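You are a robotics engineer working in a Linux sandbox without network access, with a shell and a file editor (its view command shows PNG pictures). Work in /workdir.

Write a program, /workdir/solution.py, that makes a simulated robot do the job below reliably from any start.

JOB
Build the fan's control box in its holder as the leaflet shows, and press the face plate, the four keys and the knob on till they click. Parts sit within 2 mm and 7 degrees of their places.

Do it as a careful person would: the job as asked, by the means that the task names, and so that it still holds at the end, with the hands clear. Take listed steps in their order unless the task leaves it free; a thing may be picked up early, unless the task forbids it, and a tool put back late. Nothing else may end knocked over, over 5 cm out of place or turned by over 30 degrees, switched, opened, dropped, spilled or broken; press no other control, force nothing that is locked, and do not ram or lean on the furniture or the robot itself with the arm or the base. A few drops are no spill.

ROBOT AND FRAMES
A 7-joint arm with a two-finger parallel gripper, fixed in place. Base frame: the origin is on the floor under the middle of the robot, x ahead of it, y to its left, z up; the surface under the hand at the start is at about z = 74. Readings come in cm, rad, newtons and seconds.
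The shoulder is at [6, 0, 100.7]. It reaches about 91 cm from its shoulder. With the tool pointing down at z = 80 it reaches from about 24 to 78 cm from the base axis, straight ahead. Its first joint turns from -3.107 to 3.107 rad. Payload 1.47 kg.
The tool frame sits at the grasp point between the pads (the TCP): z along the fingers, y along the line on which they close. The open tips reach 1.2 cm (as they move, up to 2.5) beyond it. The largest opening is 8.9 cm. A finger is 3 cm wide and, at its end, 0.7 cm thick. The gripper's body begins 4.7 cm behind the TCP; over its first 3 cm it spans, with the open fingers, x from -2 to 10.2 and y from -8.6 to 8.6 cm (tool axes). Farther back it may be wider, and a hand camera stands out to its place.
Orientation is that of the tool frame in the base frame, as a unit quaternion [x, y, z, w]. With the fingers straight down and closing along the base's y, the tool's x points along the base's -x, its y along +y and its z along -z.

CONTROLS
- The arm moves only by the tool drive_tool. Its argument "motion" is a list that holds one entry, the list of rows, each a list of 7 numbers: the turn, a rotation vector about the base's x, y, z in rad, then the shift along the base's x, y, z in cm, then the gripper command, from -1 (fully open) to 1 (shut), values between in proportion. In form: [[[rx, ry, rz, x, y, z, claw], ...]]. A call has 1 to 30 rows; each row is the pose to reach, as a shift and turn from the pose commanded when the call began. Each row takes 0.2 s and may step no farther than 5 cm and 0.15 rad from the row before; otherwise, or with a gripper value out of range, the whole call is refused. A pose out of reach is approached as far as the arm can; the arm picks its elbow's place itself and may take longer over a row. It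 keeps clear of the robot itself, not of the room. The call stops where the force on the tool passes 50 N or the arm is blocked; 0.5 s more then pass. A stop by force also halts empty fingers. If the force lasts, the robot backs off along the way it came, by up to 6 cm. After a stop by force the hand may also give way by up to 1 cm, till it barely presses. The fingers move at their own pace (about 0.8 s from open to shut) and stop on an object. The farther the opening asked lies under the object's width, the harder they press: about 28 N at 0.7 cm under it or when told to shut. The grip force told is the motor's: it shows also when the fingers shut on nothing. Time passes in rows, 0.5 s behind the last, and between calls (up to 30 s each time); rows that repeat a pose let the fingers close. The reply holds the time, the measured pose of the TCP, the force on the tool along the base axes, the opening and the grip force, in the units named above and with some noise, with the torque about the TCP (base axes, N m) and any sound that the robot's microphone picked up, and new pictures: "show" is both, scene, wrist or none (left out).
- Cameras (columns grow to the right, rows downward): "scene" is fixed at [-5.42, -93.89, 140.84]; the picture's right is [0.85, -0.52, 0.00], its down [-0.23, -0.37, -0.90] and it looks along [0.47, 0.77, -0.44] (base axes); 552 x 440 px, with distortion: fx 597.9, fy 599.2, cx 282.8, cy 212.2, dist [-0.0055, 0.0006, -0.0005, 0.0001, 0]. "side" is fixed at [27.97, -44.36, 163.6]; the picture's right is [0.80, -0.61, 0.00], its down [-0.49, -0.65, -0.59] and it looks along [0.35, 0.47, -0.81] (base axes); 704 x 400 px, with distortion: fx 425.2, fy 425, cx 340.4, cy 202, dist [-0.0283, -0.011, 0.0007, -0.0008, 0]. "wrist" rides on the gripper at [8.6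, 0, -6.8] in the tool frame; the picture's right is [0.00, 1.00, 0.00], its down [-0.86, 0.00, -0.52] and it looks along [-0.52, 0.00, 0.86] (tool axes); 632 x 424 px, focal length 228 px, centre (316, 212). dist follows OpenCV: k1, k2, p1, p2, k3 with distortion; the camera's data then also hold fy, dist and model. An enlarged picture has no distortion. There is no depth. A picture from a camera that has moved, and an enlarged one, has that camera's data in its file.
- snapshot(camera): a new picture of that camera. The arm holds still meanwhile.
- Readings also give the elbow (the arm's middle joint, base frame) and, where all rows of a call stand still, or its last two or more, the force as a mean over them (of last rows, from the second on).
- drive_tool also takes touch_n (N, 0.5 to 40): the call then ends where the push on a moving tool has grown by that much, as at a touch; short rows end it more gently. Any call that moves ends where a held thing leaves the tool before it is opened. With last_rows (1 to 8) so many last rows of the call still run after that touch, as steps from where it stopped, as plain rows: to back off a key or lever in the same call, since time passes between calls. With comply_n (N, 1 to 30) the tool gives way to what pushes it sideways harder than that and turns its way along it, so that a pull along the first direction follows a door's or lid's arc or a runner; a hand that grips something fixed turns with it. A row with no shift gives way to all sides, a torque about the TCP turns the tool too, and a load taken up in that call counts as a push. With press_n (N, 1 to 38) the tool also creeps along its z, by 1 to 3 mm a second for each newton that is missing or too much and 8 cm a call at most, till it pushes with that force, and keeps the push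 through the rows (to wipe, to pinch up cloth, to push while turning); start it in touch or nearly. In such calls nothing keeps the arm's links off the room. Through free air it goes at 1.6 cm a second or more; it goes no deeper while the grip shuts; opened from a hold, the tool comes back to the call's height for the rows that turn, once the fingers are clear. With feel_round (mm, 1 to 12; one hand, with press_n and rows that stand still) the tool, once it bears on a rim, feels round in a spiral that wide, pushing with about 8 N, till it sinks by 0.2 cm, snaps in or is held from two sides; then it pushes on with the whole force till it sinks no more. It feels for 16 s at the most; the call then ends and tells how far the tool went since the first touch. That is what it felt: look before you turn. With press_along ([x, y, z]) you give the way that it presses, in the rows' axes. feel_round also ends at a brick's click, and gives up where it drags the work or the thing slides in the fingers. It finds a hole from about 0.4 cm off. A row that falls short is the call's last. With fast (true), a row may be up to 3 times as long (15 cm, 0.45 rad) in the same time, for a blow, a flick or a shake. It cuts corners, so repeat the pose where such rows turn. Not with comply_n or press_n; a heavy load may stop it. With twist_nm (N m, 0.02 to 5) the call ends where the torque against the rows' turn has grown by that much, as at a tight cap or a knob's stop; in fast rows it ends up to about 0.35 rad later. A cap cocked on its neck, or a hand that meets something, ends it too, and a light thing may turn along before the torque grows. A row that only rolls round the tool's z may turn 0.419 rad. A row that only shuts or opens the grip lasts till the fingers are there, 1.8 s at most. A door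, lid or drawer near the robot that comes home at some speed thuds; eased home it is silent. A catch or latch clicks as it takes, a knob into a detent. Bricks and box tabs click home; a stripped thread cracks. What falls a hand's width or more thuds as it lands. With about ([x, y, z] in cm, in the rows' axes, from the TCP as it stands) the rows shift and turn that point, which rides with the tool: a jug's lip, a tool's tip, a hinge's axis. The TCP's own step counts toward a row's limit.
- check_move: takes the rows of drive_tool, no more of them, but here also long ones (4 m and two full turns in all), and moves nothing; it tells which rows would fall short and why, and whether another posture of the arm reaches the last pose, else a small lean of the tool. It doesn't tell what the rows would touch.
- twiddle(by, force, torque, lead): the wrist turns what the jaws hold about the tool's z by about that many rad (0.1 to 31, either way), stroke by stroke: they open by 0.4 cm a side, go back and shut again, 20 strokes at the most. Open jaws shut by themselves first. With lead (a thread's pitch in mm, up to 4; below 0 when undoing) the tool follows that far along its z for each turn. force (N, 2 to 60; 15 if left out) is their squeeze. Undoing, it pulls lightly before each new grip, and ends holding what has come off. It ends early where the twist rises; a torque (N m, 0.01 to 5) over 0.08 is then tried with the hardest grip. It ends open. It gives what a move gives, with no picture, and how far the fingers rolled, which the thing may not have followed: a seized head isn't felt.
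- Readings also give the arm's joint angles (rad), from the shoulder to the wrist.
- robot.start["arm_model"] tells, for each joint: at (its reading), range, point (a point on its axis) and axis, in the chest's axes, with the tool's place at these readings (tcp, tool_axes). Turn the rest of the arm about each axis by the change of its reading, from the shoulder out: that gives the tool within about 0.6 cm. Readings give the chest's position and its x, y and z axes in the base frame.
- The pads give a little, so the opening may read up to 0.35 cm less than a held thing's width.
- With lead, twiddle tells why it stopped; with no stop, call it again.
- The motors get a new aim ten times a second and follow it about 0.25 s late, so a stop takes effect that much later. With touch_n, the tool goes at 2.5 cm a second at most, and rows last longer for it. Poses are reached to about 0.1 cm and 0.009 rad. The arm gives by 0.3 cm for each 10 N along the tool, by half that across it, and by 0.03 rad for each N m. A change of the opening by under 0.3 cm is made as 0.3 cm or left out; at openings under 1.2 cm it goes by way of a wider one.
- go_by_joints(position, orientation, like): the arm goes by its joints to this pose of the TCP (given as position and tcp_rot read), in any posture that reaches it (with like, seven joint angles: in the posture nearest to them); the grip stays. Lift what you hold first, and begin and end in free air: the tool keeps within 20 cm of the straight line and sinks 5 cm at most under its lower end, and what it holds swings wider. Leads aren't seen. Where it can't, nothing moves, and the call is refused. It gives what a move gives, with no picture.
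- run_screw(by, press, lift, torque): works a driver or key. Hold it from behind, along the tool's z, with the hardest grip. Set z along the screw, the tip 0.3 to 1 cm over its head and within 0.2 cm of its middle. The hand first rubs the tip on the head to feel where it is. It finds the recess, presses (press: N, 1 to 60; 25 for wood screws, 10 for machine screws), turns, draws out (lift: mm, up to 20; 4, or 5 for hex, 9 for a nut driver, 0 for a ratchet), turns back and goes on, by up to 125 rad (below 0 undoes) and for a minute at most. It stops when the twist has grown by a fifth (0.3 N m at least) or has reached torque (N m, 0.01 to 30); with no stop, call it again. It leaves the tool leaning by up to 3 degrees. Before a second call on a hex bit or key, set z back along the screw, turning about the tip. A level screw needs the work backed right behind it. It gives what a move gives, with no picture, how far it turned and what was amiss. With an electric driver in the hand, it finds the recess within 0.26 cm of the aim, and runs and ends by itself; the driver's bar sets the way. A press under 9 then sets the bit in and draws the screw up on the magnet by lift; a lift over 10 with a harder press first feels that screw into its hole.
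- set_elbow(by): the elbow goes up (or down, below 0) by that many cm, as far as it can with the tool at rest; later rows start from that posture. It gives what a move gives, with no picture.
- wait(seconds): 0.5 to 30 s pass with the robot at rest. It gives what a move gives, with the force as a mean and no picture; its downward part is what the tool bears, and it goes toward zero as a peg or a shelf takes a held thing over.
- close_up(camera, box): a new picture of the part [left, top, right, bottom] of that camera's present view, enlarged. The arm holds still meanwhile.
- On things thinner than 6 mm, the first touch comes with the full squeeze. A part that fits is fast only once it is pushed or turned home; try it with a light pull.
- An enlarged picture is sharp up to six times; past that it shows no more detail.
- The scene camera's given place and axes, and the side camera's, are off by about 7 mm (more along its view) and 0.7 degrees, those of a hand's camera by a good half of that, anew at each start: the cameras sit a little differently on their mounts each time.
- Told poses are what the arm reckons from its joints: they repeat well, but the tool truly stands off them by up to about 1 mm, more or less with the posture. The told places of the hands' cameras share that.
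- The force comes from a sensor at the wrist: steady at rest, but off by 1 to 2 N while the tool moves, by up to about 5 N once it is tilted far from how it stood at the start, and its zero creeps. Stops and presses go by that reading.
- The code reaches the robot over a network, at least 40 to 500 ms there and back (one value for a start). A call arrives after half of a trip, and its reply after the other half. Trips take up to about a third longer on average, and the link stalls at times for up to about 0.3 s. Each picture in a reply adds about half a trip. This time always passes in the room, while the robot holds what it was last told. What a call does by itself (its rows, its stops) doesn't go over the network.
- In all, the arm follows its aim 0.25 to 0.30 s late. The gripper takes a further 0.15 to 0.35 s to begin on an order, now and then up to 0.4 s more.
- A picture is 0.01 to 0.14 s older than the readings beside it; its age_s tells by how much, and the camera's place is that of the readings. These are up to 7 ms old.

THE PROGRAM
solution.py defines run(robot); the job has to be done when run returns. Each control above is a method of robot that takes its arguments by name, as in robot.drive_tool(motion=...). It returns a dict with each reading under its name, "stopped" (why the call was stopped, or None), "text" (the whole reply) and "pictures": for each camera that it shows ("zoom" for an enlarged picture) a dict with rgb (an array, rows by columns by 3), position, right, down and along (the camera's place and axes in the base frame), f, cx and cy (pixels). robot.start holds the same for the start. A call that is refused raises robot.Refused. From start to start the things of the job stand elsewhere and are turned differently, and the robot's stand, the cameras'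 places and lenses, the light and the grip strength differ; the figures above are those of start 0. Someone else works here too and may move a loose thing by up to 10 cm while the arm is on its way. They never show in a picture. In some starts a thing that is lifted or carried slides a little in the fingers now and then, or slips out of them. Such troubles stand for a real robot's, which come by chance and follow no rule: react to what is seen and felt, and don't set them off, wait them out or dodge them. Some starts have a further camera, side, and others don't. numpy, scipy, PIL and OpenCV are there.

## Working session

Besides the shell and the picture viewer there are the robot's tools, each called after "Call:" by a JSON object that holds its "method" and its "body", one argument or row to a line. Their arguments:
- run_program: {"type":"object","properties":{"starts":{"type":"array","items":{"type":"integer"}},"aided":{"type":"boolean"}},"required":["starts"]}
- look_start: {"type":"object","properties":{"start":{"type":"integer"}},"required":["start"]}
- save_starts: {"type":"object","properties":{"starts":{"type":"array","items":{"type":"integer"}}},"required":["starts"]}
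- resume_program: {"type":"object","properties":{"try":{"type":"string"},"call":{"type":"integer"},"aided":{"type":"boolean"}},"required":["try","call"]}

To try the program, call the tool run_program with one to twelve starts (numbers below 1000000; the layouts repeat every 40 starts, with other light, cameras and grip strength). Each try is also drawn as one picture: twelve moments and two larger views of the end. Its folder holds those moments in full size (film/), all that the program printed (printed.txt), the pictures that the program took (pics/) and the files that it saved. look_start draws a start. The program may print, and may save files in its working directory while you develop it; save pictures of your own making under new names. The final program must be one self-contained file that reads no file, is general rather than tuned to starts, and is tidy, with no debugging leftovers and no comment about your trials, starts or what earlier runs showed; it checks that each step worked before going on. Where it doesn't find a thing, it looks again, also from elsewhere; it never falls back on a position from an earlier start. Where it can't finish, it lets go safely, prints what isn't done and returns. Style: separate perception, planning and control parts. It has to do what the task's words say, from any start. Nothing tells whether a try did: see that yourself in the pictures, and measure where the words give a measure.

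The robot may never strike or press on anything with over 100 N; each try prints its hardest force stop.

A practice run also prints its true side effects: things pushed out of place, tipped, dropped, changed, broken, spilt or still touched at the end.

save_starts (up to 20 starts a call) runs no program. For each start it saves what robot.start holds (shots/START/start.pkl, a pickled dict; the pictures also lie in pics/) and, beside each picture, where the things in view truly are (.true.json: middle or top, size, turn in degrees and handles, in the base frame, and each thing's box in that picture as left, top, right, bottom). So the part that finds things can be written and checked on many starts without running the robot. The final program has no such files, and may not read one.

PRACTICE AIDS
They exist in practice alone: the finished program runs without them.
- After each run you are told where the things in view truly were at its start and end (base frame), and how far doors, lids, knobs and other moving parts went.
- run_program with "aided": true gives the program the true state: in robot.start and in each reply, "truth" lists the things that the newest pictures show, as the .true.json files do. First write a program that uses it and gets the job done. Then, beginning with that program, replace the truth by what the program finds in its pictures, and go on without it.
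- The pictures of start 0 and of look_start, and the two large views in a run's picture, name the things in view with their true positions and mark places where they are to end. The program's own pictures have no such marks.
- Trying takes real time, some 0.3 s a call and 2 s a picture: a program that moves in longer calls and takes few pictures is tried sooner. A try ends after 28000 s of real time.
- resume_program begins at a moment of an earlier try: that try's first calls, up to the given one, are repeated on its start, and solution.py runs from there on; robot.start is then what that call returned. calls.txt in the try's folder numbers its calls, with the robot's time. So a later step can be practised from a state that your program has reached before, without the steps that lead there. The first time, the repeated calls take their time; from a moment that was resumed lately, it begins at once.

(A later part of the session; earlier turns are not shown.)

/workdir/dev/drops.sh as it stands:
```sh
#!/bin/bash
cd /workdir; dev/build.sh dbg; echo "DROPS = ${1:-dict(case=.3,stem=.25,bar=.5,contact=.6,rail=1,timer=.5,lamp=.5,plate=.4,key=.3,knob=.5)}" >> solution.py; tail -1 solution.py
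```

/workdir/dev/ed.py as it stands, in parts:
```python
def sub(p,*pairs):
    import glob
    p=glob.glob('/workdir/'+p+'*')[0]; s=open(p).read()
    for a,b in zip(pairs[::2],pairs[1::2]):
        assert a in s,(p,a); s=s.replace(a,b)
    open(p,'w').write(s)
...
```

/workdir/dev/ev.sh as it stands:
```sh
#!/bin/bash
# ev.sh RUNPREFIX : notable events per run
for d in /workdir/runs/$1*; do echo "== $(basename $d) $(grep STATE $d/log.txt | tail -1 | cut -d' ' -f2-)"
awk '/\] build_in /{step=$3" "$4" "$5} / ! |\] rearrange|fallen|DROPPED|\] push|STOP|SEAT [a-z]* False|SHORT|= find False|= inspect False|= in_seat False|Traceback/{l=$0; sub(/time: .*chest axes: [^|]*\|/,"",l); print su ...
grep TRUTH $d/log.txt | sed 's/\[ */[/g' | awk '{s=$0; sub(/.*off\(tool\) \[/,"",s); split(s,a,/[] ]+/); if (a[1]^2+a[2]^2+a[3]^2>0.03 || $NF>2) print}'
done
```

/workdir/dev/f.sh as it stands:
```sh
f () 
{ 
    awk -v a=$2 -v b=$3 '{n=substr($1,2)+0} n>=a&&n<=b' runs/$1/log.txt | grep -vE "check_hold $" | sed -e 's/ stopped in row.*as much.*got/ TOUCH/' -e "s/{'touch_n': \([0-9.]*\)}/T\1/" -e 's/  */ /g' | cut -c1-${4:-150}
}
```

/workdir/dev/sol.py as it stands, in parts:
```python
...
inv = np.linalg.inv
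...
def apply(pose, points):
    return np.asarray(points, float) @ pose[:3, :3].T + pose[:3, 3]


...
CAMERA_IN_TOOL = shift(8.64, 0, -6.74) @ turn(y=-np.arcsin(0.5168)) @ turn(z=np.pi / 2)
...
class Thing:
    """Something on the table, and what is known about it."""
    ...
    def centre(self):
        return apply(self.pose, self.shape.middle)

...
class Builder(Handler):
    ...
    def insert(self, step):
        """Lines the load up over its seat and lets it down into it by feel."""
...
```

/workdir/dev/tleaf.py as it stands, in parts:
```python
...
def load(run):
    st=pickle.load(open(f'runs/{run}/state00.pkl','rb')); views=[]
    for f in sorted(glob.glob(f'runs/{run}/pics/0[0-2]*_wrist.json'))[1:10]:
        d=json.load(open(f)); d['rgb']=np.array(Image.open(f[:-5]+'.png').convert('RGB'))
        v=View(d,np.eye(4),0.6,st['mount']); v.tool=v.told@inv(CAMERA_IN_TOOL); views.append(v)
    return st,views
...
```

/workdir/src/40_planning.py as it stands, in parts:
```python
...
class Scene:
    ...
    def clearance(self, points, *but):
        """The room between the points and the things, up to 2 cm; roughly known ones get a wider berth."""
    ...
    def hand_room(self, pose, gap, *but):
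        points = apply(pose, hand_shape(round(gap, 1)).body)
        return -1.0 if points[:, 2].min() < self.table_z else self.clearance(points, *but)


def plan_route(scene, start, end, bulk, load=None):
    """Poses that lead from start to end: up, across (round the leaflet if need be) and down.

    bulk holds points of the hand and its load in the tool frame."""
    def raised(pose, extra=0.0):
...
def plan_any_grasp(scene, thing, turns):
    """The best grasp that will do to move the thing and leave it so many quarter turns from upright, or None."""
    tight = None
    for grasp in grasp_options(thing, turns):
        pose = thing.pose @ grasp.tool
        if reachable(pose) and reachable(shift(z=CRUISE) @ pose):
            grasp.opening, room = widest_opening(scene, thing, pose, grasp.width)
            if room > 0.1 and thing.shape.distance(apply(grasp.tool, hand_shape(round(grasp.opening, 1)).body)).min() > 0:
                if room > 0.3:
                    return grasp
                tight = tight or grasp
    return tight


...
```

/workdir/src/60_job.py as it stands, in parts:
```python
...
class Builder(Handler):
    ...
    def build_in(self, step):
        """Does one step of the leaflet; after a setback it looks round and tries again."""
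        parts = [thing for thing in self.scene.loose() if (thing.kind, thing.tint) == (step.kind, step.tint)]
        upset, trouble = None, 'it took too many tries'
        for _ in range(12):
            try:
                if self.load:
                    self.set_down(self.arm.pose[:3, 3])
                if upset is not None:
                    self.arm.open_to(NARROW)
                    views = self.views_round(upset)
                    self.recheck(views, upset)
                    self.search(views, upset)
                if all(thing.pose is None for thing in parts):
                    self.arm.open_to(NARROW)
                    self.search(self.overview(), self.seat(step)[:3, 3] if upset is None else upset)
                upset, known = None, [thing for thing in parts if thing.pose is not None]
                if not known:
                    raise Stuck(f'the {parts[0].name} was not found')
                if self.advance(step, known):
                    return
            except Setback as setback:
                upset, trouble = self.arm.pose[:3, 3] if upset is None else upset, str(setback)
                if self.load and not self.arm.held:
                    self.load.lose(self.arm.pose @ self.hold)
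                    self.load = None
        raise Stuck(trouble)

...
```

```bash
cd /workdir; for s in 0 10 13; do dev/ev.sh 029_start$s 200 | grep -vE "rearrange [a-z ]*x|! insert Slipped|! rearrange|STOP|s0\.[6-9][0-9] true\[ *-?0\.[0-2]* +-?0\.[0-2]* +-?0\.[0-2]* *\]|s1.00|TRUTH.*(\[|  | )-?0\.[01]?[0-9]? +-?0\.[01]?[0-9]? +-?0\.[01]?[0-9]? *\]" | cut -c1-125; done
```

```text
== 029_start0 STATE 18 call 1297 cpu 518 t 2773.6 MB 420
[74]  = find False <>
[218]    DROPPED 1 [51.26, -21.73, 85.31] <black stem x-6.6>
[298]    DROPPED 5 [71.41, 2.09, 83.26] <steel bar x-3.0>
[350]    DROPPED 1 [59.48, -4.96, 84.55] <orange contact x0.6>
[367]   fit#429 fallen contact c[59.7 -8.  76.1] up[ 0.48 -0.14  0.87] s0.29 true[ 0.1 -0.9 -1.9] ti <orange contact x0.6>
[409]    DROPPED 8 [53.14, 5.27, 84.85] <orange contact x-1.8>
[463]  ! pick Setback the contact is not where it was <orange contact x-1.8>
[536]  ! pick Setback the contact is not where it was <orange contact x-4.2>
[564]  ! pick Setback the contact is not where it was <orange contact x-4.2>
[592]  ! pick Setback the contact is not where it was <orange contact x-4.2>
[643]    DROPPED 3 [51.04, 9.84, 84.81] <orange contact x-4.2>
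[724]    DROPPED 1 [64.1, -15.31, 84.61] <yellow rail x-3.0>
[737]   fit#1366 fallen rail c[ 62.4 -21.3  77.4] up[ 0.21  0.24 -0.95] s0.38 true[-1.1 -1.  -2.4] t <yellow rail x-3.0>
[831]    DROPPED 6 [48.93, 2.15, 84.53] <metal timer x5.8>
[950]    DROPPED 8 [55.43, 14.94, 83.47] <grey plate x0.0>
[965]   fit#1918 fallen plate c[53.2 17.9 75.5] up[0.   0.17 0.98] s0.43 true[ 2.   4.3 -0.1] tilt 1 <grey plate x0.0>
[1043]    DROPPED 2 [53.09, -26.32, 83.74] <yellow key x-1.8>
[1056]   fit#2130 fallen yellow key c[ 56.3 -26.8  75.1] up[ 1. -0.  0.] s0.54 true[ 0.2  0.  -0.1]  <yellow key x-1.8>
[1122]    DROPPED 0 [63.11, 22.8, 83.7] <white key x-4.2>
[1141]   fit#2326 fallen white key c[67.  24.8 74.9] up[ 0.  0. -1.] s0.77 true[-4.3 -2.2  1.1] tilt <white key x-4.2>
[1221]    DROPPED 16 [67.31, 5.61, 84.0] <red key x-6.6>
[497]    TRUTH copper speed contact off(tool) [0.27 -0.02 -0.15] yaw -90.0 tilt 1
[625]    TRUTH copper speed contact off(tool) [0.24  0.01 -0.21] yaw 86.0 tilt 0
[811]    TRUTH brass contact rail off(tool) [0.06 -0.04 -0.34] yaw -90.0 tilt 2
[1156]    TRUTH white push key off(tool) [-0.38  0.01  0.39] yaw -152.0 tilt 89
[1180]    TRUTH white push key off(tool) [-0.28  0.07  0.42] yaw -150.0 tilt 1
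== 029_start10 STATE 18 call 866 cpu 230 t 2028.3 MB 413
[72]  = find False <>
[226]    DROPPED 4 [56.58, -10.77, 84.51] <orange contact x0.6>
[319]    DROPPED 13 [51.03, 2.11, 84.68] <orange contact x-4.2>
[416]    DROPPED 13 [67.0, -14.32, 84.81] <yellow rail x-3.0>
[493]    DROPPED 1 [57.54, 12.77, 84.24] <metal timer x5.8>
[678]    DROPPED 3 [52.08, -17.91, 83.61] <white key x-4.2>
== 029_start13 STATE 18 call 1230 cpu 591 t 3245.5 MB 416
[86]    DROPPED 0 [53.7, 12.86, 83.71] <cream case x0.0>
[103]   fit#211 fallen white key c[46.6  9.9 77.3] up[-0.72  0.22 -0.66] s0.20 true[-2.3  3.  -2.6]  <cream case x0.0>
[109]   fit#308 fallen case c[50.7 13.9 79.9] up[-0.23 -0.95  0.19] s0.29 true[-1.6 -0.8  1.8] tilt  <cream case x0.0>
[115]   fit#434 fallen case c[47.7 13.1 74.8] up[ 0. -0.  1.] s0.83 true[ 1.4 -0.   6.9] tilt 0 <cream case x0.0>
[121]   fit#519 fallen white key c[40.6 15.1 74.8] up[-0.  0. -1.] s0.72 true[ 3.7 -2.2 -0.1] tilt 0 <cream case x0.0>
[157]    DROPPED 16 [49.07, 12.26, 85.7] <black stem x0.6>
[275]  ! set_down Slipped it slipped out of the fingers <black stem x-6.6>
[290]   fit#674 fallen stem c[45.4  9.3 74.5] up[-0. -1. -0.] s0.99 true[ 3.1 -8.2  1.5] tilt 0 <black stem x-6.6>
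[298]  ! pick Setback the stem is not where it was <black stem x-6.6>
[311]   fit#724 fallen stem c[45.4  9.3 74.5] up[-1.  0. -0.] s0.92 true[ 3.1 -8.2  1.5] tilt 0 <black stem x-6.6>
[319]  ! pick Setback the stem is not where it was <black stem x-6.6>
[332]   fit#778 fallen stem c[45.4  9.3 74.5] up[-1.  0. -0.] s0.99 true[ 3.1 -8.2  1.5] tilt 0 <black stem x-6.6>
[340]  ! pick Setback the stem is not where it was <black stem x-6.6>
[353]   fit#828 fallen stem c[45.4  9.3 74.5] up[ 0. -1. -0.] s0.97 true[ 3.1 -8.2  1.5] tilt 0 <black stem x-6.6>
[413]    DROPPED 3 [69.89, 12.22, 83.08] <steel bar x-3.0>
[487]    DROPPED 0 [56.14, -5.02, 84.29] <orange contact x-1.8>
[583]    DROPPED 13 [58.47, -12.31, 84.54] <yellow rail x-3.0>
[620]   fit#1268 fallen rail c[ 63.8 -16.6  78.3] up[1. 0. 0.] s0.84 true[-5.3 -0.7 -2.8] tilt 0 <yellow rail x-3.0>
[643]   fit#1356 fallen rail c[ 63.6 -16.5  78.4] up[1. 0. 0.] s0.85 true[-5.1 -0.8 -2.9] tilt 0 <yellow rail x-3.0>
[686]    SEAT rail False [0.08 0.32 0.  ] 0.9 <yellow rail x-3.0>
[690]    SEAT rail False [-0.32  0.56  0.  ] 0.64 <yellow rail x-3.0>
[690]  = in_seat False <yellow rail x-3.0>
[703]   fit#1466 fallen rail c[57.8 16.1 77. ] up[-0.  0. -1.] s0.67 true[  0.7 -33.4  -1.5] tilt 0 <yellow rail x-3.0>
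[717]   fit#1566 fallen rail c[57.8 16.1 77. ] up[ 0. -0. -1.] s0.67 true[  0.7 -33.4  -1.5] tilt 0 <yellow rail x-3.0>
[746]   fit#1671 fallen rail c[65.2 21.3 78.4] up[1. 0. 0.] s0.92 true[ -6.7 -38.6  -2.9] tilt 0 <yellow rail x-3.0>
[837] push plate 0.0 (75.276,36.929,76.709|-72.31 t12.2,-21.8) (69.142,35.103,76.709|-72.31 t12.2,-2 <grey plate x0.0>
[850]   fit#1848 fallen plate c[66.3 34.4 74.8] up[-0.  0.  1.] s0.94 true[4.6 1.5 0. ] tilt 0 <grey plate x0.0>
[1030]    DROPPED 5 [63.65, 17.38, 83.73] <red key x-6.6>
[1132]    DROPPED 10 [46.91, 6.66, 83.75] <black knob x5.8>
[1145]   fit#2324 fallen knob c[49.4  3.4 76.8] up[ 0.    0.87 -0.49] s0.29 None <black knob x5.8>
[1151]   fit#2433 fallen knob c[49.5  2.2 74.8] up[ 0. -0. -1.] s0.93 None <black knob x5.8>
[1177]   fit#2543 fallen knob c[44.6  2.4 75.6] up[-0.  1. -0.] s0.65 None <black knob x5.8>
[85]    TRUTH cream switch case off(tool) [0.22  0.06 -0.03] yaw -90.0 tilt 0
[984]    TRUTH white push key off(tool) [-0.13 -0.1   0.22] yaw -29.0 tilt 1
[1003]    TRUTH white push key off(tool) [0.09 -0.03  0.22] yaw 90.0 tilt 0
[1105]    TRUTH red push key off(tool) [0.27  0.06 -0.05] yaw -90.0 tilt 0
[1108]    TRUTH red push key off(tool) [0.25  0.04 -0.06] yaw -90.0 tilt 1
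```

```bash
cd /workdir; . dev/f.sh; for a in "0 451 463" "0 526 536" "13 290 298" "13 353 364" "14 631 639"; do set -- $a; echo "-- $1"; f 029_start$1 $2 $3 150 | grep -vE "drive [13] |rearrange|= (study|find|look_again)|lower_round [a-z ]* grasp"; done
```

```text
-- 0
[452] fit#687 fallen contact c[50.6 -6.4 74.3] up[-0. 1. 0.] s0.87 true[-0. 0. -0.1] tilt 90
[452] pick contact grasp(0.000,2.528,3.335|-90.00 t-35.0,-0.0) w1.2 o2.6 up[0. 0. 1.] True
[453] look_over contact (51.70,-8.33,76.81| up[-0.82 -0. 0.57] z[ 0.41 -0.71 0.57])
[456] fit#688 look_over contact v[456] (50.02,-5.51,74.29| up[-0. 1. 0.] z[ 0.5 -0.87 0. ]) s1.00/1.00
[458] drive 13 T5 [51.73, -8.27, 77.83] F [-0.5, 0.5, -0.4] gap 2.7 
[459] fit#689 pinpoint contact v[456, 459] (49.91,-5.39,73.45| up[-0.04 1. -0.03] z[ 0.5 -0.87 -0.03]) s0.98/0.99
[459] fit#690 pinpoint contact v[456, 459] (49.99,-5.44,74.31| up[ 0. 1. -0.] z[ 0.5 -0.87 -0. ]) s0.71/0.75
[459] = look_over True
[461] drive 7 T3 [51.72, -8.34, 76.65] F [-0.3, 0.5, 0.3] gap 2.7 TOUCH
[461] = lower_round False
[463] ! pick Setback the contact is not where it was
-- 0
[526] fit#806 locate_base case v[526] (61.075,7.976,75.060|-90.27) s0.93/0.93
[526] fit#807 sits_at contact v[526] (59.216,9.702,75.467|91.78) s0.79/0.79
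[526] SEAT contact True [-0.04 -0.04 0. ] 0.79
[526] = in_seat True
[526] STATE 8 call 526 cpu 156 t 1054.3 MB 365
[526] build_in orange contact x-4.2
[526] pick contact grasp(0.000,2.528,3.335|-90.00 t-35.0,-0.0) w1.2 o1.9 up[0. 0. 1.] True
[527] look_over contact (53.74,0.54,76.86| up[-0.82 -0. 0.57] z[ 0.09 -0.81 0.57])
[529] fit#808 look_over contact v[529] (53.40,3.80,74.33| up[-0. 1. -0.] z[ 0.1 -0.99 -0. ]) s0.78/0.76
[531] drive 13 T5 [53.76, 0.57, 77.94] F [-0.3, 0.2, 0.0] gap 1.79 
[532] fit#809 pinpoint contact v[529, 532] (53.37,3.88,73.52| up[-0.02 1. 0.02] z[ 0.11 -0.99 0.02]) s0.91/0.92
[532] fit#810 pinpoint contact v[529, 532] (53.43,3.81,74.32| up[-0. 1. 0.] z[ 0.1 -0.99 0. ]) s0.75/0.75
[532] = look_over True
[534] drive 7 T3 [53.8, 0.66, 76.67] F [-0.1, 0.6, 0.4] gap 1.79 TOUCH
[534] = lower_round False
[536] ! pick Setback the contact is not where it was
-- 13
[290] fit#674 fallen stem c[45.4 9.3 74.5] up[-0. -1. -0.] s0.99 true[ 3.1 -8.2 1.5] tilt 0
[290] pick stem grasp(0.00,-2.51,-0.59| up[ 0.82 0. -0.57] z[ 0. -0.82 -0.57]) w1.0 o2.4 up[-0. -0. -1.] True
[291] look_over stem (47.868,9.929,76.991|-165.06 t-9.0,33.8)
[293] fit#675 look_over stem v[293] (47.35,9.77,74.48| up[-0. -1. -0.] z[-0.97 -0.26 -0. ]) s0.99/0.98
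[295] drive 12 T5 [47.89, 9.98, 78.6] F [0.4, 1.1, 0.4] gap 2.42 
[296] fit#676 pinpoint stem v[293, 296] (47.40,9.79,74.53| up[ 0. -1. 0.] z[-0.97 -0.26 0. ]) s0.26/0.56
[296] fit#677 pinpoint stem v[293, 296] (47.32,9.76,74.43| up[-0. -1. 0.] z[-0.97 -0.26 0. ]) s0.30/0.47
[296] = look_over False
[298] ! pick Setback the stem is not where it was
-- 13
[353] fit#828 fallen stem c[45.4 9.3 74.5] up[ 0. -1. -0.] s0.97 true[ 3.1 -8.2 1.5] tilt 0
[353] pick stem grasp(0.00,-2.51,-0.59| up[ 0.82 0. -0.57] z[ 0. -0.82 -0.57]) w1.0 o2.4 up[-0. -0. -1.] True
[354] look_over stem (47.861,9.928,77.003|-165.00 t-9.1,33.8)
[356] fit#829 look_over stem v[356] (47.37,9.77,74.49| up[ 0. -1. 0.] z[-0.97 -0.26 0. ]) s0.97/0.97
[358] drive 12 T5 [47.88, 9.96, 78.58] F [0.2, 1.2, 0.3] gap 2.42 
[359] fit#830 pinpoint stem v[356, 359] (47.42,9.78,74.55| up[ 0.01 -1. 0. ] z[-0.97 -0.26 0. ]) s0.32/0.55
[359] fit#831 pinpoint stem v[356, 359] (47.33,9.76,74.42| up[-0. -1. 0.] z[-0.97 -0.26 0. ]) s0.44/0.50
[359] = look_over True
[361] drive 6 T3 [47.93, 9.91, 77.43] F [0.6, 1.0, 0.2] gap 2.42 
[362] drive 13 T2 [47.97, 9.92, 76.91] F [0.3, 1.0, 0.8] gap 2.42 TOUCH
[363] = lower_round True
-- 14
[631] STATE 13 call 631 cpu 276 t 1355.9 MB 437
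[631] build_in blue key x0.6
[631] pick blue key grasp(-0.655,0.000,3.226|180.00 t-0.0,-25.0) w2.6 o4.0 up[0. 0. 1.] True
[632] look_over blue key (83.625,22.005,77.150|178.41 t-0.7,-25.0)
[634] fit#1183 look_over key v[634] (84.250,22.010,73.924|-1.54) s0.97/0.97
[636] drive 11 T5 [83.59, 22.01, 78.95] F [-0.3, 0.4, -0.4] gap 4.01 
[637] fit#1184 pinpoint key v[634, 637] (84.245,22.023,73.889|-1.68 t0.6,1.4) s0.10/0.49
[637] fit#1185 pinpoint key v[634, 637] (84.251,22.010,73.926|-1.58) s0.10/0.51
[637] = look_over False
[639] ! pick Setback the blue key is not where it was
```

```bash
cd /workdir; python3 dev/show.py 029_start13 677:0 677:1 676:1
```

```text
(no output)
```

View /workdir/v/m.png

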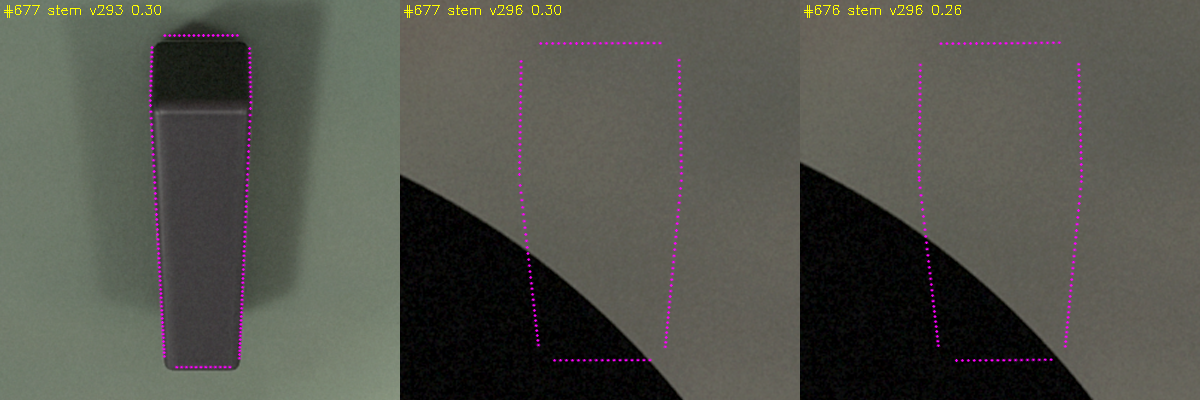

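```bash
cd /workdir; ls runs/029_start13/pics | grep -E "^0?29[36]"; python3 - <<'E'
import json,glob,sys,pickle
sys.path.insert(0,'dev')
from sol import *
np.set_printoptions(suppress=True,precision=2,linewidth=200)
for f in sorted(glob.glob('runs/029_start13/pics/*29[36]*.json')):
    d=json.load(open(f)); print(f,{k:d[k] for k in d if k in('position','along','f','cx','cy')})
st=pickle.load(open('runs/029_start13/state04.pkl','rb'))
print([(Thing(**t).name, Thing(**t).centre.round(1).tolist()) for t in st['things'] if t['pose'] is not None and not t['built_in']])
E
. dev/f.sh; f 029_start13 291 296 200 | grep drive; grep -E "^ *29[2-6]" runs/029_start13/calls.txt | cut -c1-200
```

```text
293_zoom.json
293_zoom.png
296_zoom.json
296_zoom.png
runs/029_start13/pics/1293_zoom.json {'position': [56.07, 6.97, 93.85], 'along': [-0.3215, -0.0483, -0.9457], 'f': 656.3, 'cx': 314.6, 'cy': 438.4}
runs/029_start13/pics/293_zoom.json {'position': [63.08, 25.72, 92.46], 'along': [-0.0019, -0.5196, -0.8545], 'f': 742.2, 'cx': 314.4, 'cy': 45.7}
runs/029_start13/pics/296_zoom.json {'position': [56.02, 25.66, 88.83], 'along': [0.0059, -0.5124, -0.8588], 'f': 515.5, 'cx': 314.9, 'cy': 113.5}
[('leaflet', [85.8, 12.8, 87.2]), ('holder', [56.0, 12.8, 74.8]), ('contact rack', [58.4, -12.7, 74.5]), ('spare rack', [51.9, -12.2, 74.7]), ('contact', [58.4, -4.2, 75.5]), ('contact', [58.4, -7.2, 75.5]), ('contact', [58.4, -10.2, 75.5]), ('rail', [58.4, -17.5, 75.5]), ('plate', [71.0, 35.7, 74.8]), ('timer', [42.5, 21.3, 75.9]), ('bar', [71.1, 11.6, 74.1]), ('knob', [35.9, 4.6, 74.7]), ('blue key', [65.0, -8.2, 74.7]), ('yellow key', [55.3, -26.2, 74.7]), ('white key', [40.6, 15.1, 74.8]), ('red key', [64.1, 14.3, 74.7]), ('stem', [48.8, 9.2, 74.5]), ('lamp', [71.1, -24.4, 75.6]), ('block', [67.5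, 4.3, 74.4])]
[291] drive 1 [44.94, 2.64, 85.41] F [0.0, 1.1, -0.2] gap 2.42 
[295] drive 12 T5 [47.89, 9.98, 78.6] F [0.4, 1.1, 0.4] gap 2.42 
292 789.7 s drive_tool
293 790.1 s close_up
294 792.8 s drive_tool
295 796.1 s drive_tool
296 796.5 s close_up
```

```bash
cd /workdir; cat dev/pics.py | head -30; python3 - <<'E'
import sys,pickle
sys.path.insert(0,'dev')
from sol import *
np.set_printoptions(suppress=True,precision=2,linewidth=200)
F=pickle.load(open('runs/029_start13/fits.pkl','rb'))[677]
for v in F['views']:
    cam=v[1]@CAMERA_IN_TOOL; print(v[0],v[1][:3,3],v[1][:3,2],v[1][:3,0],'cam',cam[:3,3],cam[:3,2], apply(inv(v[1]),apply(F['pose'],[(0,0,0),(0,0,4)])))
E
```

```text
"""pics.py cols scale RUN:call,call ... -> v/m.png (pictures by call number)"""
from show import *
ims=[]; k=float(sys.argv[2])
for a in sys.argv[3:]:
    r,cs=a.split(':')
    for c in cs.split(','):
        im=cv2.resize(getview(rundir(r),int(c),np.eye(4),.6,np.eye(4)).rgb,(int(632*k),int(424*k)),interpolation=cv2.INTER_AREA)
        cv2.putText(im,f'{r}:{c}',(3,14),0,.45,(255,255,0),1); ims.append(im)
sheet(ims,int(sys.argv[1]))
293 [43.5   8.79 83.38] [-0.55 -0.14 -0.82] [ 0.79  0.21 -0.57] cam [54.08 11.6  83.96] [-0.88 -0.23 -0.41] [[8.36 0.07 5.08]
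 [5.08 0.09 7.37]]
296 [47.89  9.98 78.6 ] [-0.55 -0.14 -0.82] [ 0.79  0.21 -0.57] cam [58.47 12.77 79.22] [-0.88 -0.23 -0.41] [[ 1.88  0.07  3.78]
 [-1.41  0.09  6.05]]
```

```bash
cd /workdir; python3 - <<'E'
import sys; sys.path.insert(0,'dev')
from ed import *
sub('src/40_planning.py', """else self.clearance(points, *but)

""", """else self.clearance(points, *but)

    def clear_sight(self, pose, thing):
        \"\"\"Whether nothing stands between the camera, with the tool at that pose, and the thing.\"\"\"
        return self.clearance(np.linspace(apply(pose, CAMERA_IN_TOOL[:3, 3]), thing.centre, 20)[:14], thing) > 0.7

""",
"                if room > 0.3:\n", "                if room > 0.3 and scene.clear_sight(pose, thing):\n")
sub('src/60_job.py', "for _ in range(12):", "for _ in range(20):")
E
dev/drops.sh
```

```text
DROPS = dict(case=.3,stem=.25,bar=.5,contact=.6,rail=1,timer=.5,lamp=.5,plate=.4,key=.3,knob=.5)
```

Call:
{"method": "run_program", "body": {
  "starts": [17,18,19,7,9,15],
  "aided": true
}}

```text
start 17: the program ran to its end; ended at 3100 s after 1176 calls; force stops 0; side effects: none; picture: runs/030_start17/film.png
truly, at the start (base frame, cm): cream switch case middle [33.2, 25.2, 74.8], turned -140.0 degrees; black key stem middle [48.2, 17.1, 76.0], turned -120.0 degrees; black key stem middle [54.4, -20.5, 76.0], turned 107.0 degrees; black key stem middle [55.7, -10.6, 76.0], turned 65.0 degrees; black key stem middle [36.0, -11.0, 76.0], turned -2.0 degrees; orange pilot lamp middle [63.8, -29.0, 75.7], turned -110.0 degrees; steel latch bar middle [73.8, 1.7, 74.2], turned -88.0 degrees; copper speed contact middle [58.5, -9.0, 75.5], turned -90.0 degrees; copper speed contact middle [58.5, -12.0, 75.5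], turned -90.0 degrees; copper speed contact middle [58.5, -15.0, 75.5], turned -90.0 degrees; brass contact rail middle [58.5, -22.3, 75.5], turned -90.0 degrees; clockwork timer middle [58.5, 41.1, 76.1], turned -111.0 degrees; grey face plate middle [56.1, 29.0, 74.8], turned 157.0 degrees; red push key middle [43.5, -23.7, 74.7], turned 159.0 degrees; white push key middle [65.3, -18.5, 74.7], turned -102.0 degrees; yellow push key middle [67.6, -26.8, 74.7], turned 73.0 degrees
truly, at the end (base frame, cm): cream switch case middle [56.1, 8.0, 75.8], turned -90.0 degrees; black key stem middle [48.2, 17.2, 76.0], turned -106.0 degrees; black key stem middle [56.1, 12.2, 77.4], turned -179.0 degrees; black key stem middle [56.1, 7.3, 77.4], turned 179.0 degrees; black key stem middle [56.1, 9.7, 77.4], turned 90.0 degrees; orange pilot lamp middle [56.1, 5.4, 77.1], turned 38.0 degrees; steel latch bar middle [56.0, 11.0, 76.8], turned -90.0 degrees; copper speed contact middle [54.3, 7.3, 76.5], turned -90.0 degrees; copper speed contact middle [54.3, 9.7, 76.5], turned -90.0 degrees; copper speed contact middle [54.3, 12.1, 76.5], turned -90.0 degrees; brass contact rail middle [57.9, 11.0, 76.5], turned 90.0 degrees; clockwork timer middle [56.1, 2.1, 77.4], turned -69.0 degrees; grey face plate middle [56.1, 8.0, 77.5], turned -89.0 degrees; red push key middle [56.0, 14.6, 79.4], turned -89.0 degrees; white push key middle [56.0, 12.2, 79.4], turned 91.0 degrees; yellow push key middle [56.0, 9.8, 79.4], turned -90.0 degrees
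SKIP stem the stem was not found

start 18: the program ran to its end; ended at 6945 s after 2467 calls; force stops 0; side effects: none; picture: runs/030_start18/film.png
truly, at the start (base frame, cm): cream switch case middle [43.1, 19.0, 74.8], turned -38.0 degrees; black key stem middle [73.4, -17.2, 76.0], turned 87.0 degrees; black key stem middle [78.9, -28.3, 76.0], turned -46.0 degrees; black key stem middle [76.7, -16.7, 76.0], turned 172.0 degrees; black key stem middle [48.2, -0.9, 76.0], turned -91.0 degrees; orange pilot lamp middle [43.9, -4.6, 75.7], turned 79.0 degrees; steel latch bar middle [68.6, -8.3, 74.2], turned -90.0 degrees; copper speed contact middle [63.5, -14.0, 75.5], turned -90.0 degrees; copper speed contact middle [63.5, -17.0, 75.5], turned -90.0 degrees; copper speed contact middle [63.5, -20.0, 75.5], turned -90.0 degrees; brass contact rail middle [63.5, -27.3, 75.5], turned -90.0 degrees; clockwork timer middle [79.3, -10.1, 76.1], turned -93.0 degrees; grey face plate middle [69.1, 36.1, 74.8], turned -119.0 degrees; red push key middle [62.6, -40.8, 74.7], turned -49.0 degrees; white push key middle [52.5, 2.6, 74.7], turned 140.0 degrees; yellow push key middle [40.0, -33.8, 74.7], turned -44.0 degrees
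truly, at the end (base frame, cm): cream switch case middle [61.1, 3.0, 75.8], turned -90.0 degrees; black key stem middle [61.1, 2.4, 77.4], turned 180.0 degrees; black key stem middle [61.1, 9.6, 77.4], turned 90.0 degrees; black key stem middle [61.1, 7.2, 77.4], turned -90.0 degrees; black key stem middle [61.1, 4.8, 77.4], turned 180.0 degrees; orange pilot lamp middle [61.0, 0.5, 77.1], turned 165.0 degrees; steel latch bar middle [61.0, 6.0, 76.8], turned -90.0 degrees; copper speed contact middle [59.3, 7.2, 76.5], turned -90.0 degrees; copper speed contact middle [59.3, 2.4, 76.5], turned -90.0 degrees; copper speed contact middle [59.3, 4.8, 76.5], turned -90.0 degrees; brass contact rail middle [62.8, 6.0, 76.5], turned -90.0 degrees; clockwork timer middle [61.1, -2.7, 77.4], turned 71.0 degrees; grey face plate middle [61.1, 3.0, 77.5], turned -91.0 degrees; red push key middle [57.0, -37.0, 75.2], turned -29.0 degrees; white push key middle [61.1, 7.2, 79.4], turned -90.0 degrees; yellow push key middle [61.1, 4.8, 79.4], turned 89.0 degrees
SKIP key the blue key is not where it was
SKIP key the red key is not where it was

start 19: the program ran to its end; ended at 2505 s after 1109 calls; force stops 0; side effects: none; picture: runs/030_start19/film.png
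truly, at the start (base frame, cm): cream switch case middle [59.4, 34.5, 74.8], turned 88.0 degrees; black key stem middle [75.3, 4.7, 76.0], turned 88.0 degrees; black key stem middle [63.9, -32.0, 76.0], turned 180.0 degrees; black key stem middle [54.3, 0.2, 76.0], turned -23.0 degrees; black key stem middle [67.6, -17.1, 76.0], turned -158.0 degrees; orange pilot lamp middle [72.3, -10.1, 75.7], turned -49.0 degrees; steel latch bar middle [74.3, 11.6, 74.2], turned -97.0 degrees; copper speed contact middle [63.5, -9.0, 75.5], turned -90.0 degrees; copper speed contact middle [63.5, -12.0, 75.5], turned -90.0 degrees; copper speed contact middle [63.5, -15.0, 75.5], turned -90.0 degrees; brass contact rail middle [63.5, -22.3, 75.5], turned -90.0 degrees; clockwork timer middle [38.8, 28.5, 76.1], turned 22.0 degrees; grey face plate middle [69.6, 40.8, 74.8], turned 100.0 degrees; red push key middle [41.9, -10.5, 74.7], turned -34.0 degrees; white push key middle [53.5, -4.6, 74.7], turned -76.0 degrees; yellow push key middle [68.7, 4.4, 74.7], turned -27.0 degrees
truly, at the end (base frame, cm): cream switch case middle [61.1, 8.1, 75.8], turned -90.0 degrees; black key stem middle [61.1, 14.7, 77.4], turned 180.0 degrees; black key stem middle [61.1, 7.5, 77.4], turned 90.0 degrees; black key stem middle [61.1, 12.3, 77.4], turned -90.0 degrees; orange pilot lamp middle [61.1, 5.6, 77.1], turned 55.0 degrees; steel latch bar middle [61.0, 11.1, 76.8], turned -90.0 degrees; copper speed contact middle [59.3, 12.3, 76.5], turned 90.0 degrees; copper speed contact middle [59.3, 7.5, 76.5], turned -90.0 degrees; copper speed contact middle [59.3, 9.9, 76.5], turned -90.0 degrees; brass contact rail middle [62.9, 11.1, 76.5], turned 90.0 degrees; clockwork timer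 middle [61.2, 2.3, 77.4], turned 67.0 degrees; grey face plate middle [61.1, 8.1, 77.5], turned -90.0 degrees; red push key middle [61.0, 14.7, 79.4], turned 90.0 degrees; white push key middle [61.1, 12.3, 79.4], turned 90.0 degrees; yellow push key middle [61.1, 9.9, 79.4], turned 90.0 degrees; blue push key middle [61.1, 7.5, 79.4], turned 90.0 degrees

start 7: the program ran to its end; ended at 4236 s after 1755 calls; force stops 0; side effects: none; picture: runs/030_start7/film.png
truly, at the start (base frame, cm): cream switch case middle [52.0, 40.4, 74.8], turned -65.0 degrees; black key stem middle [68.6, -25.6, 76.0], turned 115.0 degrees; black key stem middle [68.7, -10.8, 76.0], turned 69.0 degrees; black key stem middle [88.7, -17.9, 76.0], turned 84.0 degrees; black key stem middle [56.6, -5.9, 76.0], turned -106.0 degrees; orange pilot lamp middle [69.3, -19.5, 75.7], turned 117.0 degrees; steel latch bar middle [76.8, -2.9, 74.2], turned -93.0 degrees; copper speed contact middle [63.5, -9.0, 75.5], turned -90.0 degrees; copper speed contact middle [63.5, -12.0, 75.5], turned -90.0 degrees; copper speed contact middle [63.5, -15.0, 75.5], turned -90.0 degrees; brass contact rail middle [63.5, -22.3, 75.5], turned -90.0 degrees; clockwork timer middle [50.7, 5.0, 76.1], turned 74.0 degrees; grey face plate middle [65.1, 34.1, 74.8], turned -86.0 degrees; red push key middle [39.4, -7.4, 74.7], turned 44.0 degrees; white push key middle [70.9, 4.2, 74.8], turned 24.0 degrees; yellow push key middle [68.7, -29.7, 74.7], turned 155.0 degrees
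truly, at the end (base frame, cm): cream switch case middle [61.1, 7.9, 75.8], turned -90.0 degrees; black key stem middle [61.1, 12.2, 77.4], turned 180.0 degrees; black key stem middle [61.1, 9.8, 77.4], turned 180.0 degrees; black key stem middle [61.1, 14.5, 77.4], turned -180.0 degrees; black key stem middle [61.1, 7.4, 77.4], turned 0.0 degrees; orange pilot lamp middle [61.1, 5.5, 77.1], turned 148.0 degrees; steel latch bar middle [61.1, 11.0, 76.8], turned -90.0 degrees; brass contact rail middle [44.1, -8.1, 75.1], turned 120.0 degrees; clockwork timer middle [61.1, 2.2, 77.4], turned 158.0 degrees; grey face plate middle [61.1, 7.9, 77.5], turned -90.0 degrees; red push key middle [61.1, 14.5, 79.5], turned -91.0 degrees; white push key middle [61.1, 12.1, 79.5], turned 90.0 degrees; yellow push key middle [61.1, 9.7, 79.4], turned 90.0 degrees; blue push key middle [61.1, 7.3, 79.4], turned 90.0 degrees; fluted timer knob middle [61.1, 2.2, 79.2], turned 128.0 degrees
SKIP rail the rail is not where it was

start 9: the program ran to its end; ended at 3154 s after 1289 calls; force stops 0; side effects: none; picture: runs/030_start9/film.png
truly, at the start (base frame, cm): cream switch case middle [41.5, 20.0, 74.8], turned -81.0 degrees; black key stem middle [42.0, -8.8, 76.0], turned -156.0 degrees; black key stem middle [62.0, 22.4, 76.0], turned 151.0 degrees; black key stem middle [69.6, -38.1, 76.0], turned -145.0 degrees; black key stem middle [71.3, 1.0, 76.0], turned 4.0 degrees; orange pilot lamp middle [43.9, 7.2, 75.7], turned -81.0 degrees; steel latch bar middle [64.3, -0.9, 74.2], turned -86.0 degrees; copper speed contact middle [58.5, -9.0, 75.5], turned -90.0 degrees; copper speed contact middle [58.5, -12.0, 75.5], turned -90.0 degrees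; copper speed contact middle [58.5, -15.0, 75.5], turned -90.0 degrees; brass contact rail middle [58.5, -22.3, 75.5], turned -90.0 degrees; clockwork timer middle [71.3, 29.6, 76.1], turned -6.0 degrees; grey face plate middle [55.1, 35.6, 74.8], turned -79.0 degrees; red push key middle [74.8, -3.7, 74.7], turned 170.0 degrees; white push key middle [69.3, -3.7, 74.8], turned -166.0 degrees; yellow push key middle [67.3, 7.3, 74.7], turned -56.0 degrees
truly, at the end (base frame, cm): cream switch case middle [56.1, 8.0, 75.8], turned -90.0 degrees; black key stem middle [56.1, 9.8, 77.4], turned -89.0 degrees; black key stem middle [56.1, 12.2, 77.4], turned -180.0 degrees; black key stem middle [56.1, 7.4, 77.4], turned 91.0 degrees; orange pilot lamp middle [56.1, 5.5, 77.1], turned 85.0 degrees; steel latch bar middle [56.1, 11.0, 76.8], turned 90.0 degrees; copper speed contact middle [54.2, 7.4, 76.5], turned -90.0 degrees; copper speed contact middle [55.8, -7.1, 75.2], turned -85.0 degrees; copper speed contact middle [54.2, 9.8, 76.5], turned -90.0 degrees; brass contact rail middle [57.9, 11.0, 76.5], turned -90.0 degrees; clockwork timer middle [56.1, 2.2, 77.4], turned 150.0 degrees; grey face plate middle [56.1, 8.0, 77.5], turned -90.0 degrees; red push key middle [56.0, 14.6, 79.4], turned 90.0 degrees; white push key middle [56.1, 12.2, 79.4], turned -90.0 degrees; yellow push key middle [56.1, 9.8, 79.4], turned 91.0 degrees; blue push key middle [56.1, 7.4, 79.4], turned -90.0 degrees
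SKIP contact the contact was not found

start 15: the program ran to its end; ended at 3089 s after 1357 calls; force stops 0; side effects: none; picture: runs/030_start15/film.png
truly, at the start (base frame, cm): cream switch case middle [34.5, 28.1, 74.8], turned 64.0 degrees; black key stem middle [53.2, -19.0, 76.0], turned 175.0 degrees; black key stem middle [67.3, -0.7, 76.0], turned 93.0 degrees; black key stem middle [66.8, 9.8, 76.0], turned 95.0 degrees; black key stem middle [39.2, 4.8, 76.0], turned 38.0 degrees; orange pilot lamp middle [43.8, 21.8, 75.7], turned -161.0 degrees; steel latch bar middle [66.9, 20.6, 74.8], turned -83.0 degrees; copper speed contact middle [58.5, 6.0, 75.5], turned -90.0 degrees; copper speed contact middle [58.5, 3.0, 75.5], turned -90.0 degrees; copper speed contact middle [58.5, 0.0, 75.5], turned -90.0 degrees; brass contact rail middle [58.5, -7.3, 75.5], turned -90.0 degrees; clockwork timer middle [72.6, 42.3, 76.1], turned -165.0 degrees; grey face plate middle [52.5, 49.5, 74.8], turned -121.0 degrees; red push key middle [45.3, 17.9, 74.7], turned -94.0 degrees; white push key middle [78.4, -5.0, 74.7], turned 58.0 degrees; yellow push key middle [54.8, 9.0, 74.7], turned -163.0 degrees
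truly, at the end (base frame, cm): cream switch case middle [56.1, 23.0, 75.8], turned -90.0 degrees; black key stem middle [56.0, 24.8, 77.4], turned -90.0 degrees; black key stem middle [56.0, 27.2, 77.4], turned 180.0 degrees; black key stem middle [56.1, 29.6, 77.4], turned -180.0 degrees; black key stem middle [56.0, 22.4, 77.4], turned 90.0 degrees; orange pilot lamp middle [56.1, 20.5, 77.1], turned -97.0 degrees; steel latch bar middle [56.0, 26.1, 76.8], turned -90.0 degrees; copper speed contact middle [54.3, 22.3, 76.5], turned -90.0 degrees; copper speed contact middle [54.3, 27.2, 76.5], turned 90.0 degrees; copper speed contact middle [54.3, 24.8, 76.5], turned -90.0 degrees; brass contact rail middle [57.9, 26.0, 76.5], turned 90.0 degrees; clockwork timer middle [56.1, 17.2, 77.4], turned -7.0 degrees; grey face plate middle [56.1, 23.0, 77.5], turned -90.0 degrees; red push key middle [56.0, 29.6, 79.4], turned -90.0 degrees; white push key middle [56.0, 27.2, 79.4], turned -89.0 degrees; yellow push key middle [56.1, 24.8, 79.5], turned -89.0 degrees
```

```bash
cd /workdir; cat > dev/ev2.sh <<'E'
#!/bin/bash
# ev2.sh RUN FROM TO : notable events, without the routine ones
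awk -v a=${2:-0} -v b=${3:-99999} '{n=substr($1,2)+0} /\] build_in /{step=$4" "$5} n>=a&&n<=b&&/ ! |fallen|DROPPED|\] push|= in_seat False|Traceback|= find False/{print substr($0,1,105)" <"step">"}' /workdir/runs/$1/log.txt | grep -vE "! insert Slipped dropped|! rearrange S[el]" | sed -e 's/  */ /g' -e 's/fit#\([0-9]*\) fallen/#\1/'
E
chmod +x dev/ev2.sh; for s in 17 18 19 7 9 15; do echo $s $(grep -c DROPPED runs/030_start$s/log.txt) $(grep -c "left the tool" runs/030_start$s/log.txt) $(grep -E "! build_in" runs/030_start$s/log.txt | cut -d' ' -f1); done; dev/ev2.sh 030_start17 0 420
```

```text
17 6 4 [289]
18 9 0 [1649] [2414]
19 4 0
7 8 10 [1368]
9 7 0 [515]
15 10 0
[103] DROPPED 0 [55.61, -10.7, 85.22] <stem x0.6>
[118] #196 stem c[ 55.5 -10.6 75.9] up[0. 0. 1.] s0.94 true[0.1 0. 0.1] tilt 0 <stem x0.6>
[176] DROPPED 2 [48.51, 15.18, 85.3] <stem x-4.2>
[191] #245 stem c[48.3 17.8 75.9] up[-0. 0. 1.] s0.33 true[-0.1 -0.6 0.1] tilt 0 <stem x-4.2>
[197] #282 stem c[48.2 17.6 75.9] up[0. 0. 1.] s0.42 true[-0. -0.4 0.1] tilt 0 <stem x-4.2>
[207] = find False <stem x-4.2>
[265] #325 stem c[48.3 17.7 75.9] up[-0. -0. 1.] s0.27 true[-0.1 -0.5 0.1] tilt 0 <stem x-6.6>
[271] #380 stem c[48.2 17.2 75.9] up[-0. 0. 1.] s0.96 true[ 0. -0. 0.1] tilt 0 <stem x-6.6>
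[285] #411 stem c[68.6 69.6 80.1] up[ 0.97 0.11 -0.22] s0.17 true[-20.4 -52.4 -4.1] tilt 0 <stem x-6.6>
[289] = find False <stem x-6.6>
[289] ! build_in Stuck the stem was not found <stem x-6.6>
[303] ! insert Slipped it slipped out of the fingers <bar x-3.0>
[316] #470 bar c[70.1 5.4 74.1] up[0. 0. 1.] s0.84 true[ 0. -0.1 0.1] tilt 180 <bar x-3.0>
[322] #480 stem c[48.1 17.3 75.9] up[-0. -0. 1.] s0.97 true[ 0.1 -0.1 0.1] tilt 0 <bar x-3.0>
[328] #517 stem c[48.1 17.2 75.9] up[ 0. -0. 1.] s0.94 true[ 0.1 -0. 0.1] tilt 0 <bar x-3.0>
[344] fallen None [340, 342, 344] <bar x-3.0>
[344] = find False <bar x-3.0>
```

```bash
cd /workdir; . dev/f.sh; f 030_start17 176 289 130 | grep -E "study|find|search|overview|look_again"| head -30; python3 dev/show.py 030_start17 245:0 245:1 245:2 380:0 380:1 380:2
```

```text
[183] look_again blue key
[185] = look_again 0.8534263222089546
[185] search 
[185] find stem 
[185] study stem (48.542,15.227,80.552|71.70 t-0.0,0.1)
[191] = study 0.0
[191] study stem (48.250,17.250,73.915|75.00)
[197] = study 0.0
[197] study stem (56.000,37.500,73.915|75.00)
[199] = study 0.0
[199] study stem (58.000,37.000,73.915|75.00)
[201] = study 0.0
[201] study stem (55.77,-24.69,74.41| up[0. 1. 0.] z[-0.26 0.97 0. ])
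[203] = study 0.0
[203] study stem (58.92,38.58,74.41| up[0. 1. 0.] z[-0.71 0.71 0. ])
[205] = study 0.0
[205] study stem (57.500,42.000,73.915|60.00)
[207] = study 0.0
[207] = find False
[241] overview
[259] = overview 
[259] search 
[259] find stem 
[259] study stem (48.542,15.227,80.552|71.70 t-0.0,0.1)
[265] = study 0.0
[265] study stem (48.000,17.250,73.915|75.00)
[271] = study 0.0
[271] study stem (84.500,31.250,73.915|15.00)
[273] = study 0.0
[273] study stem (67.50,2.00,74.41| up[0. 1. 0.] z[0. 1. 0.])
```

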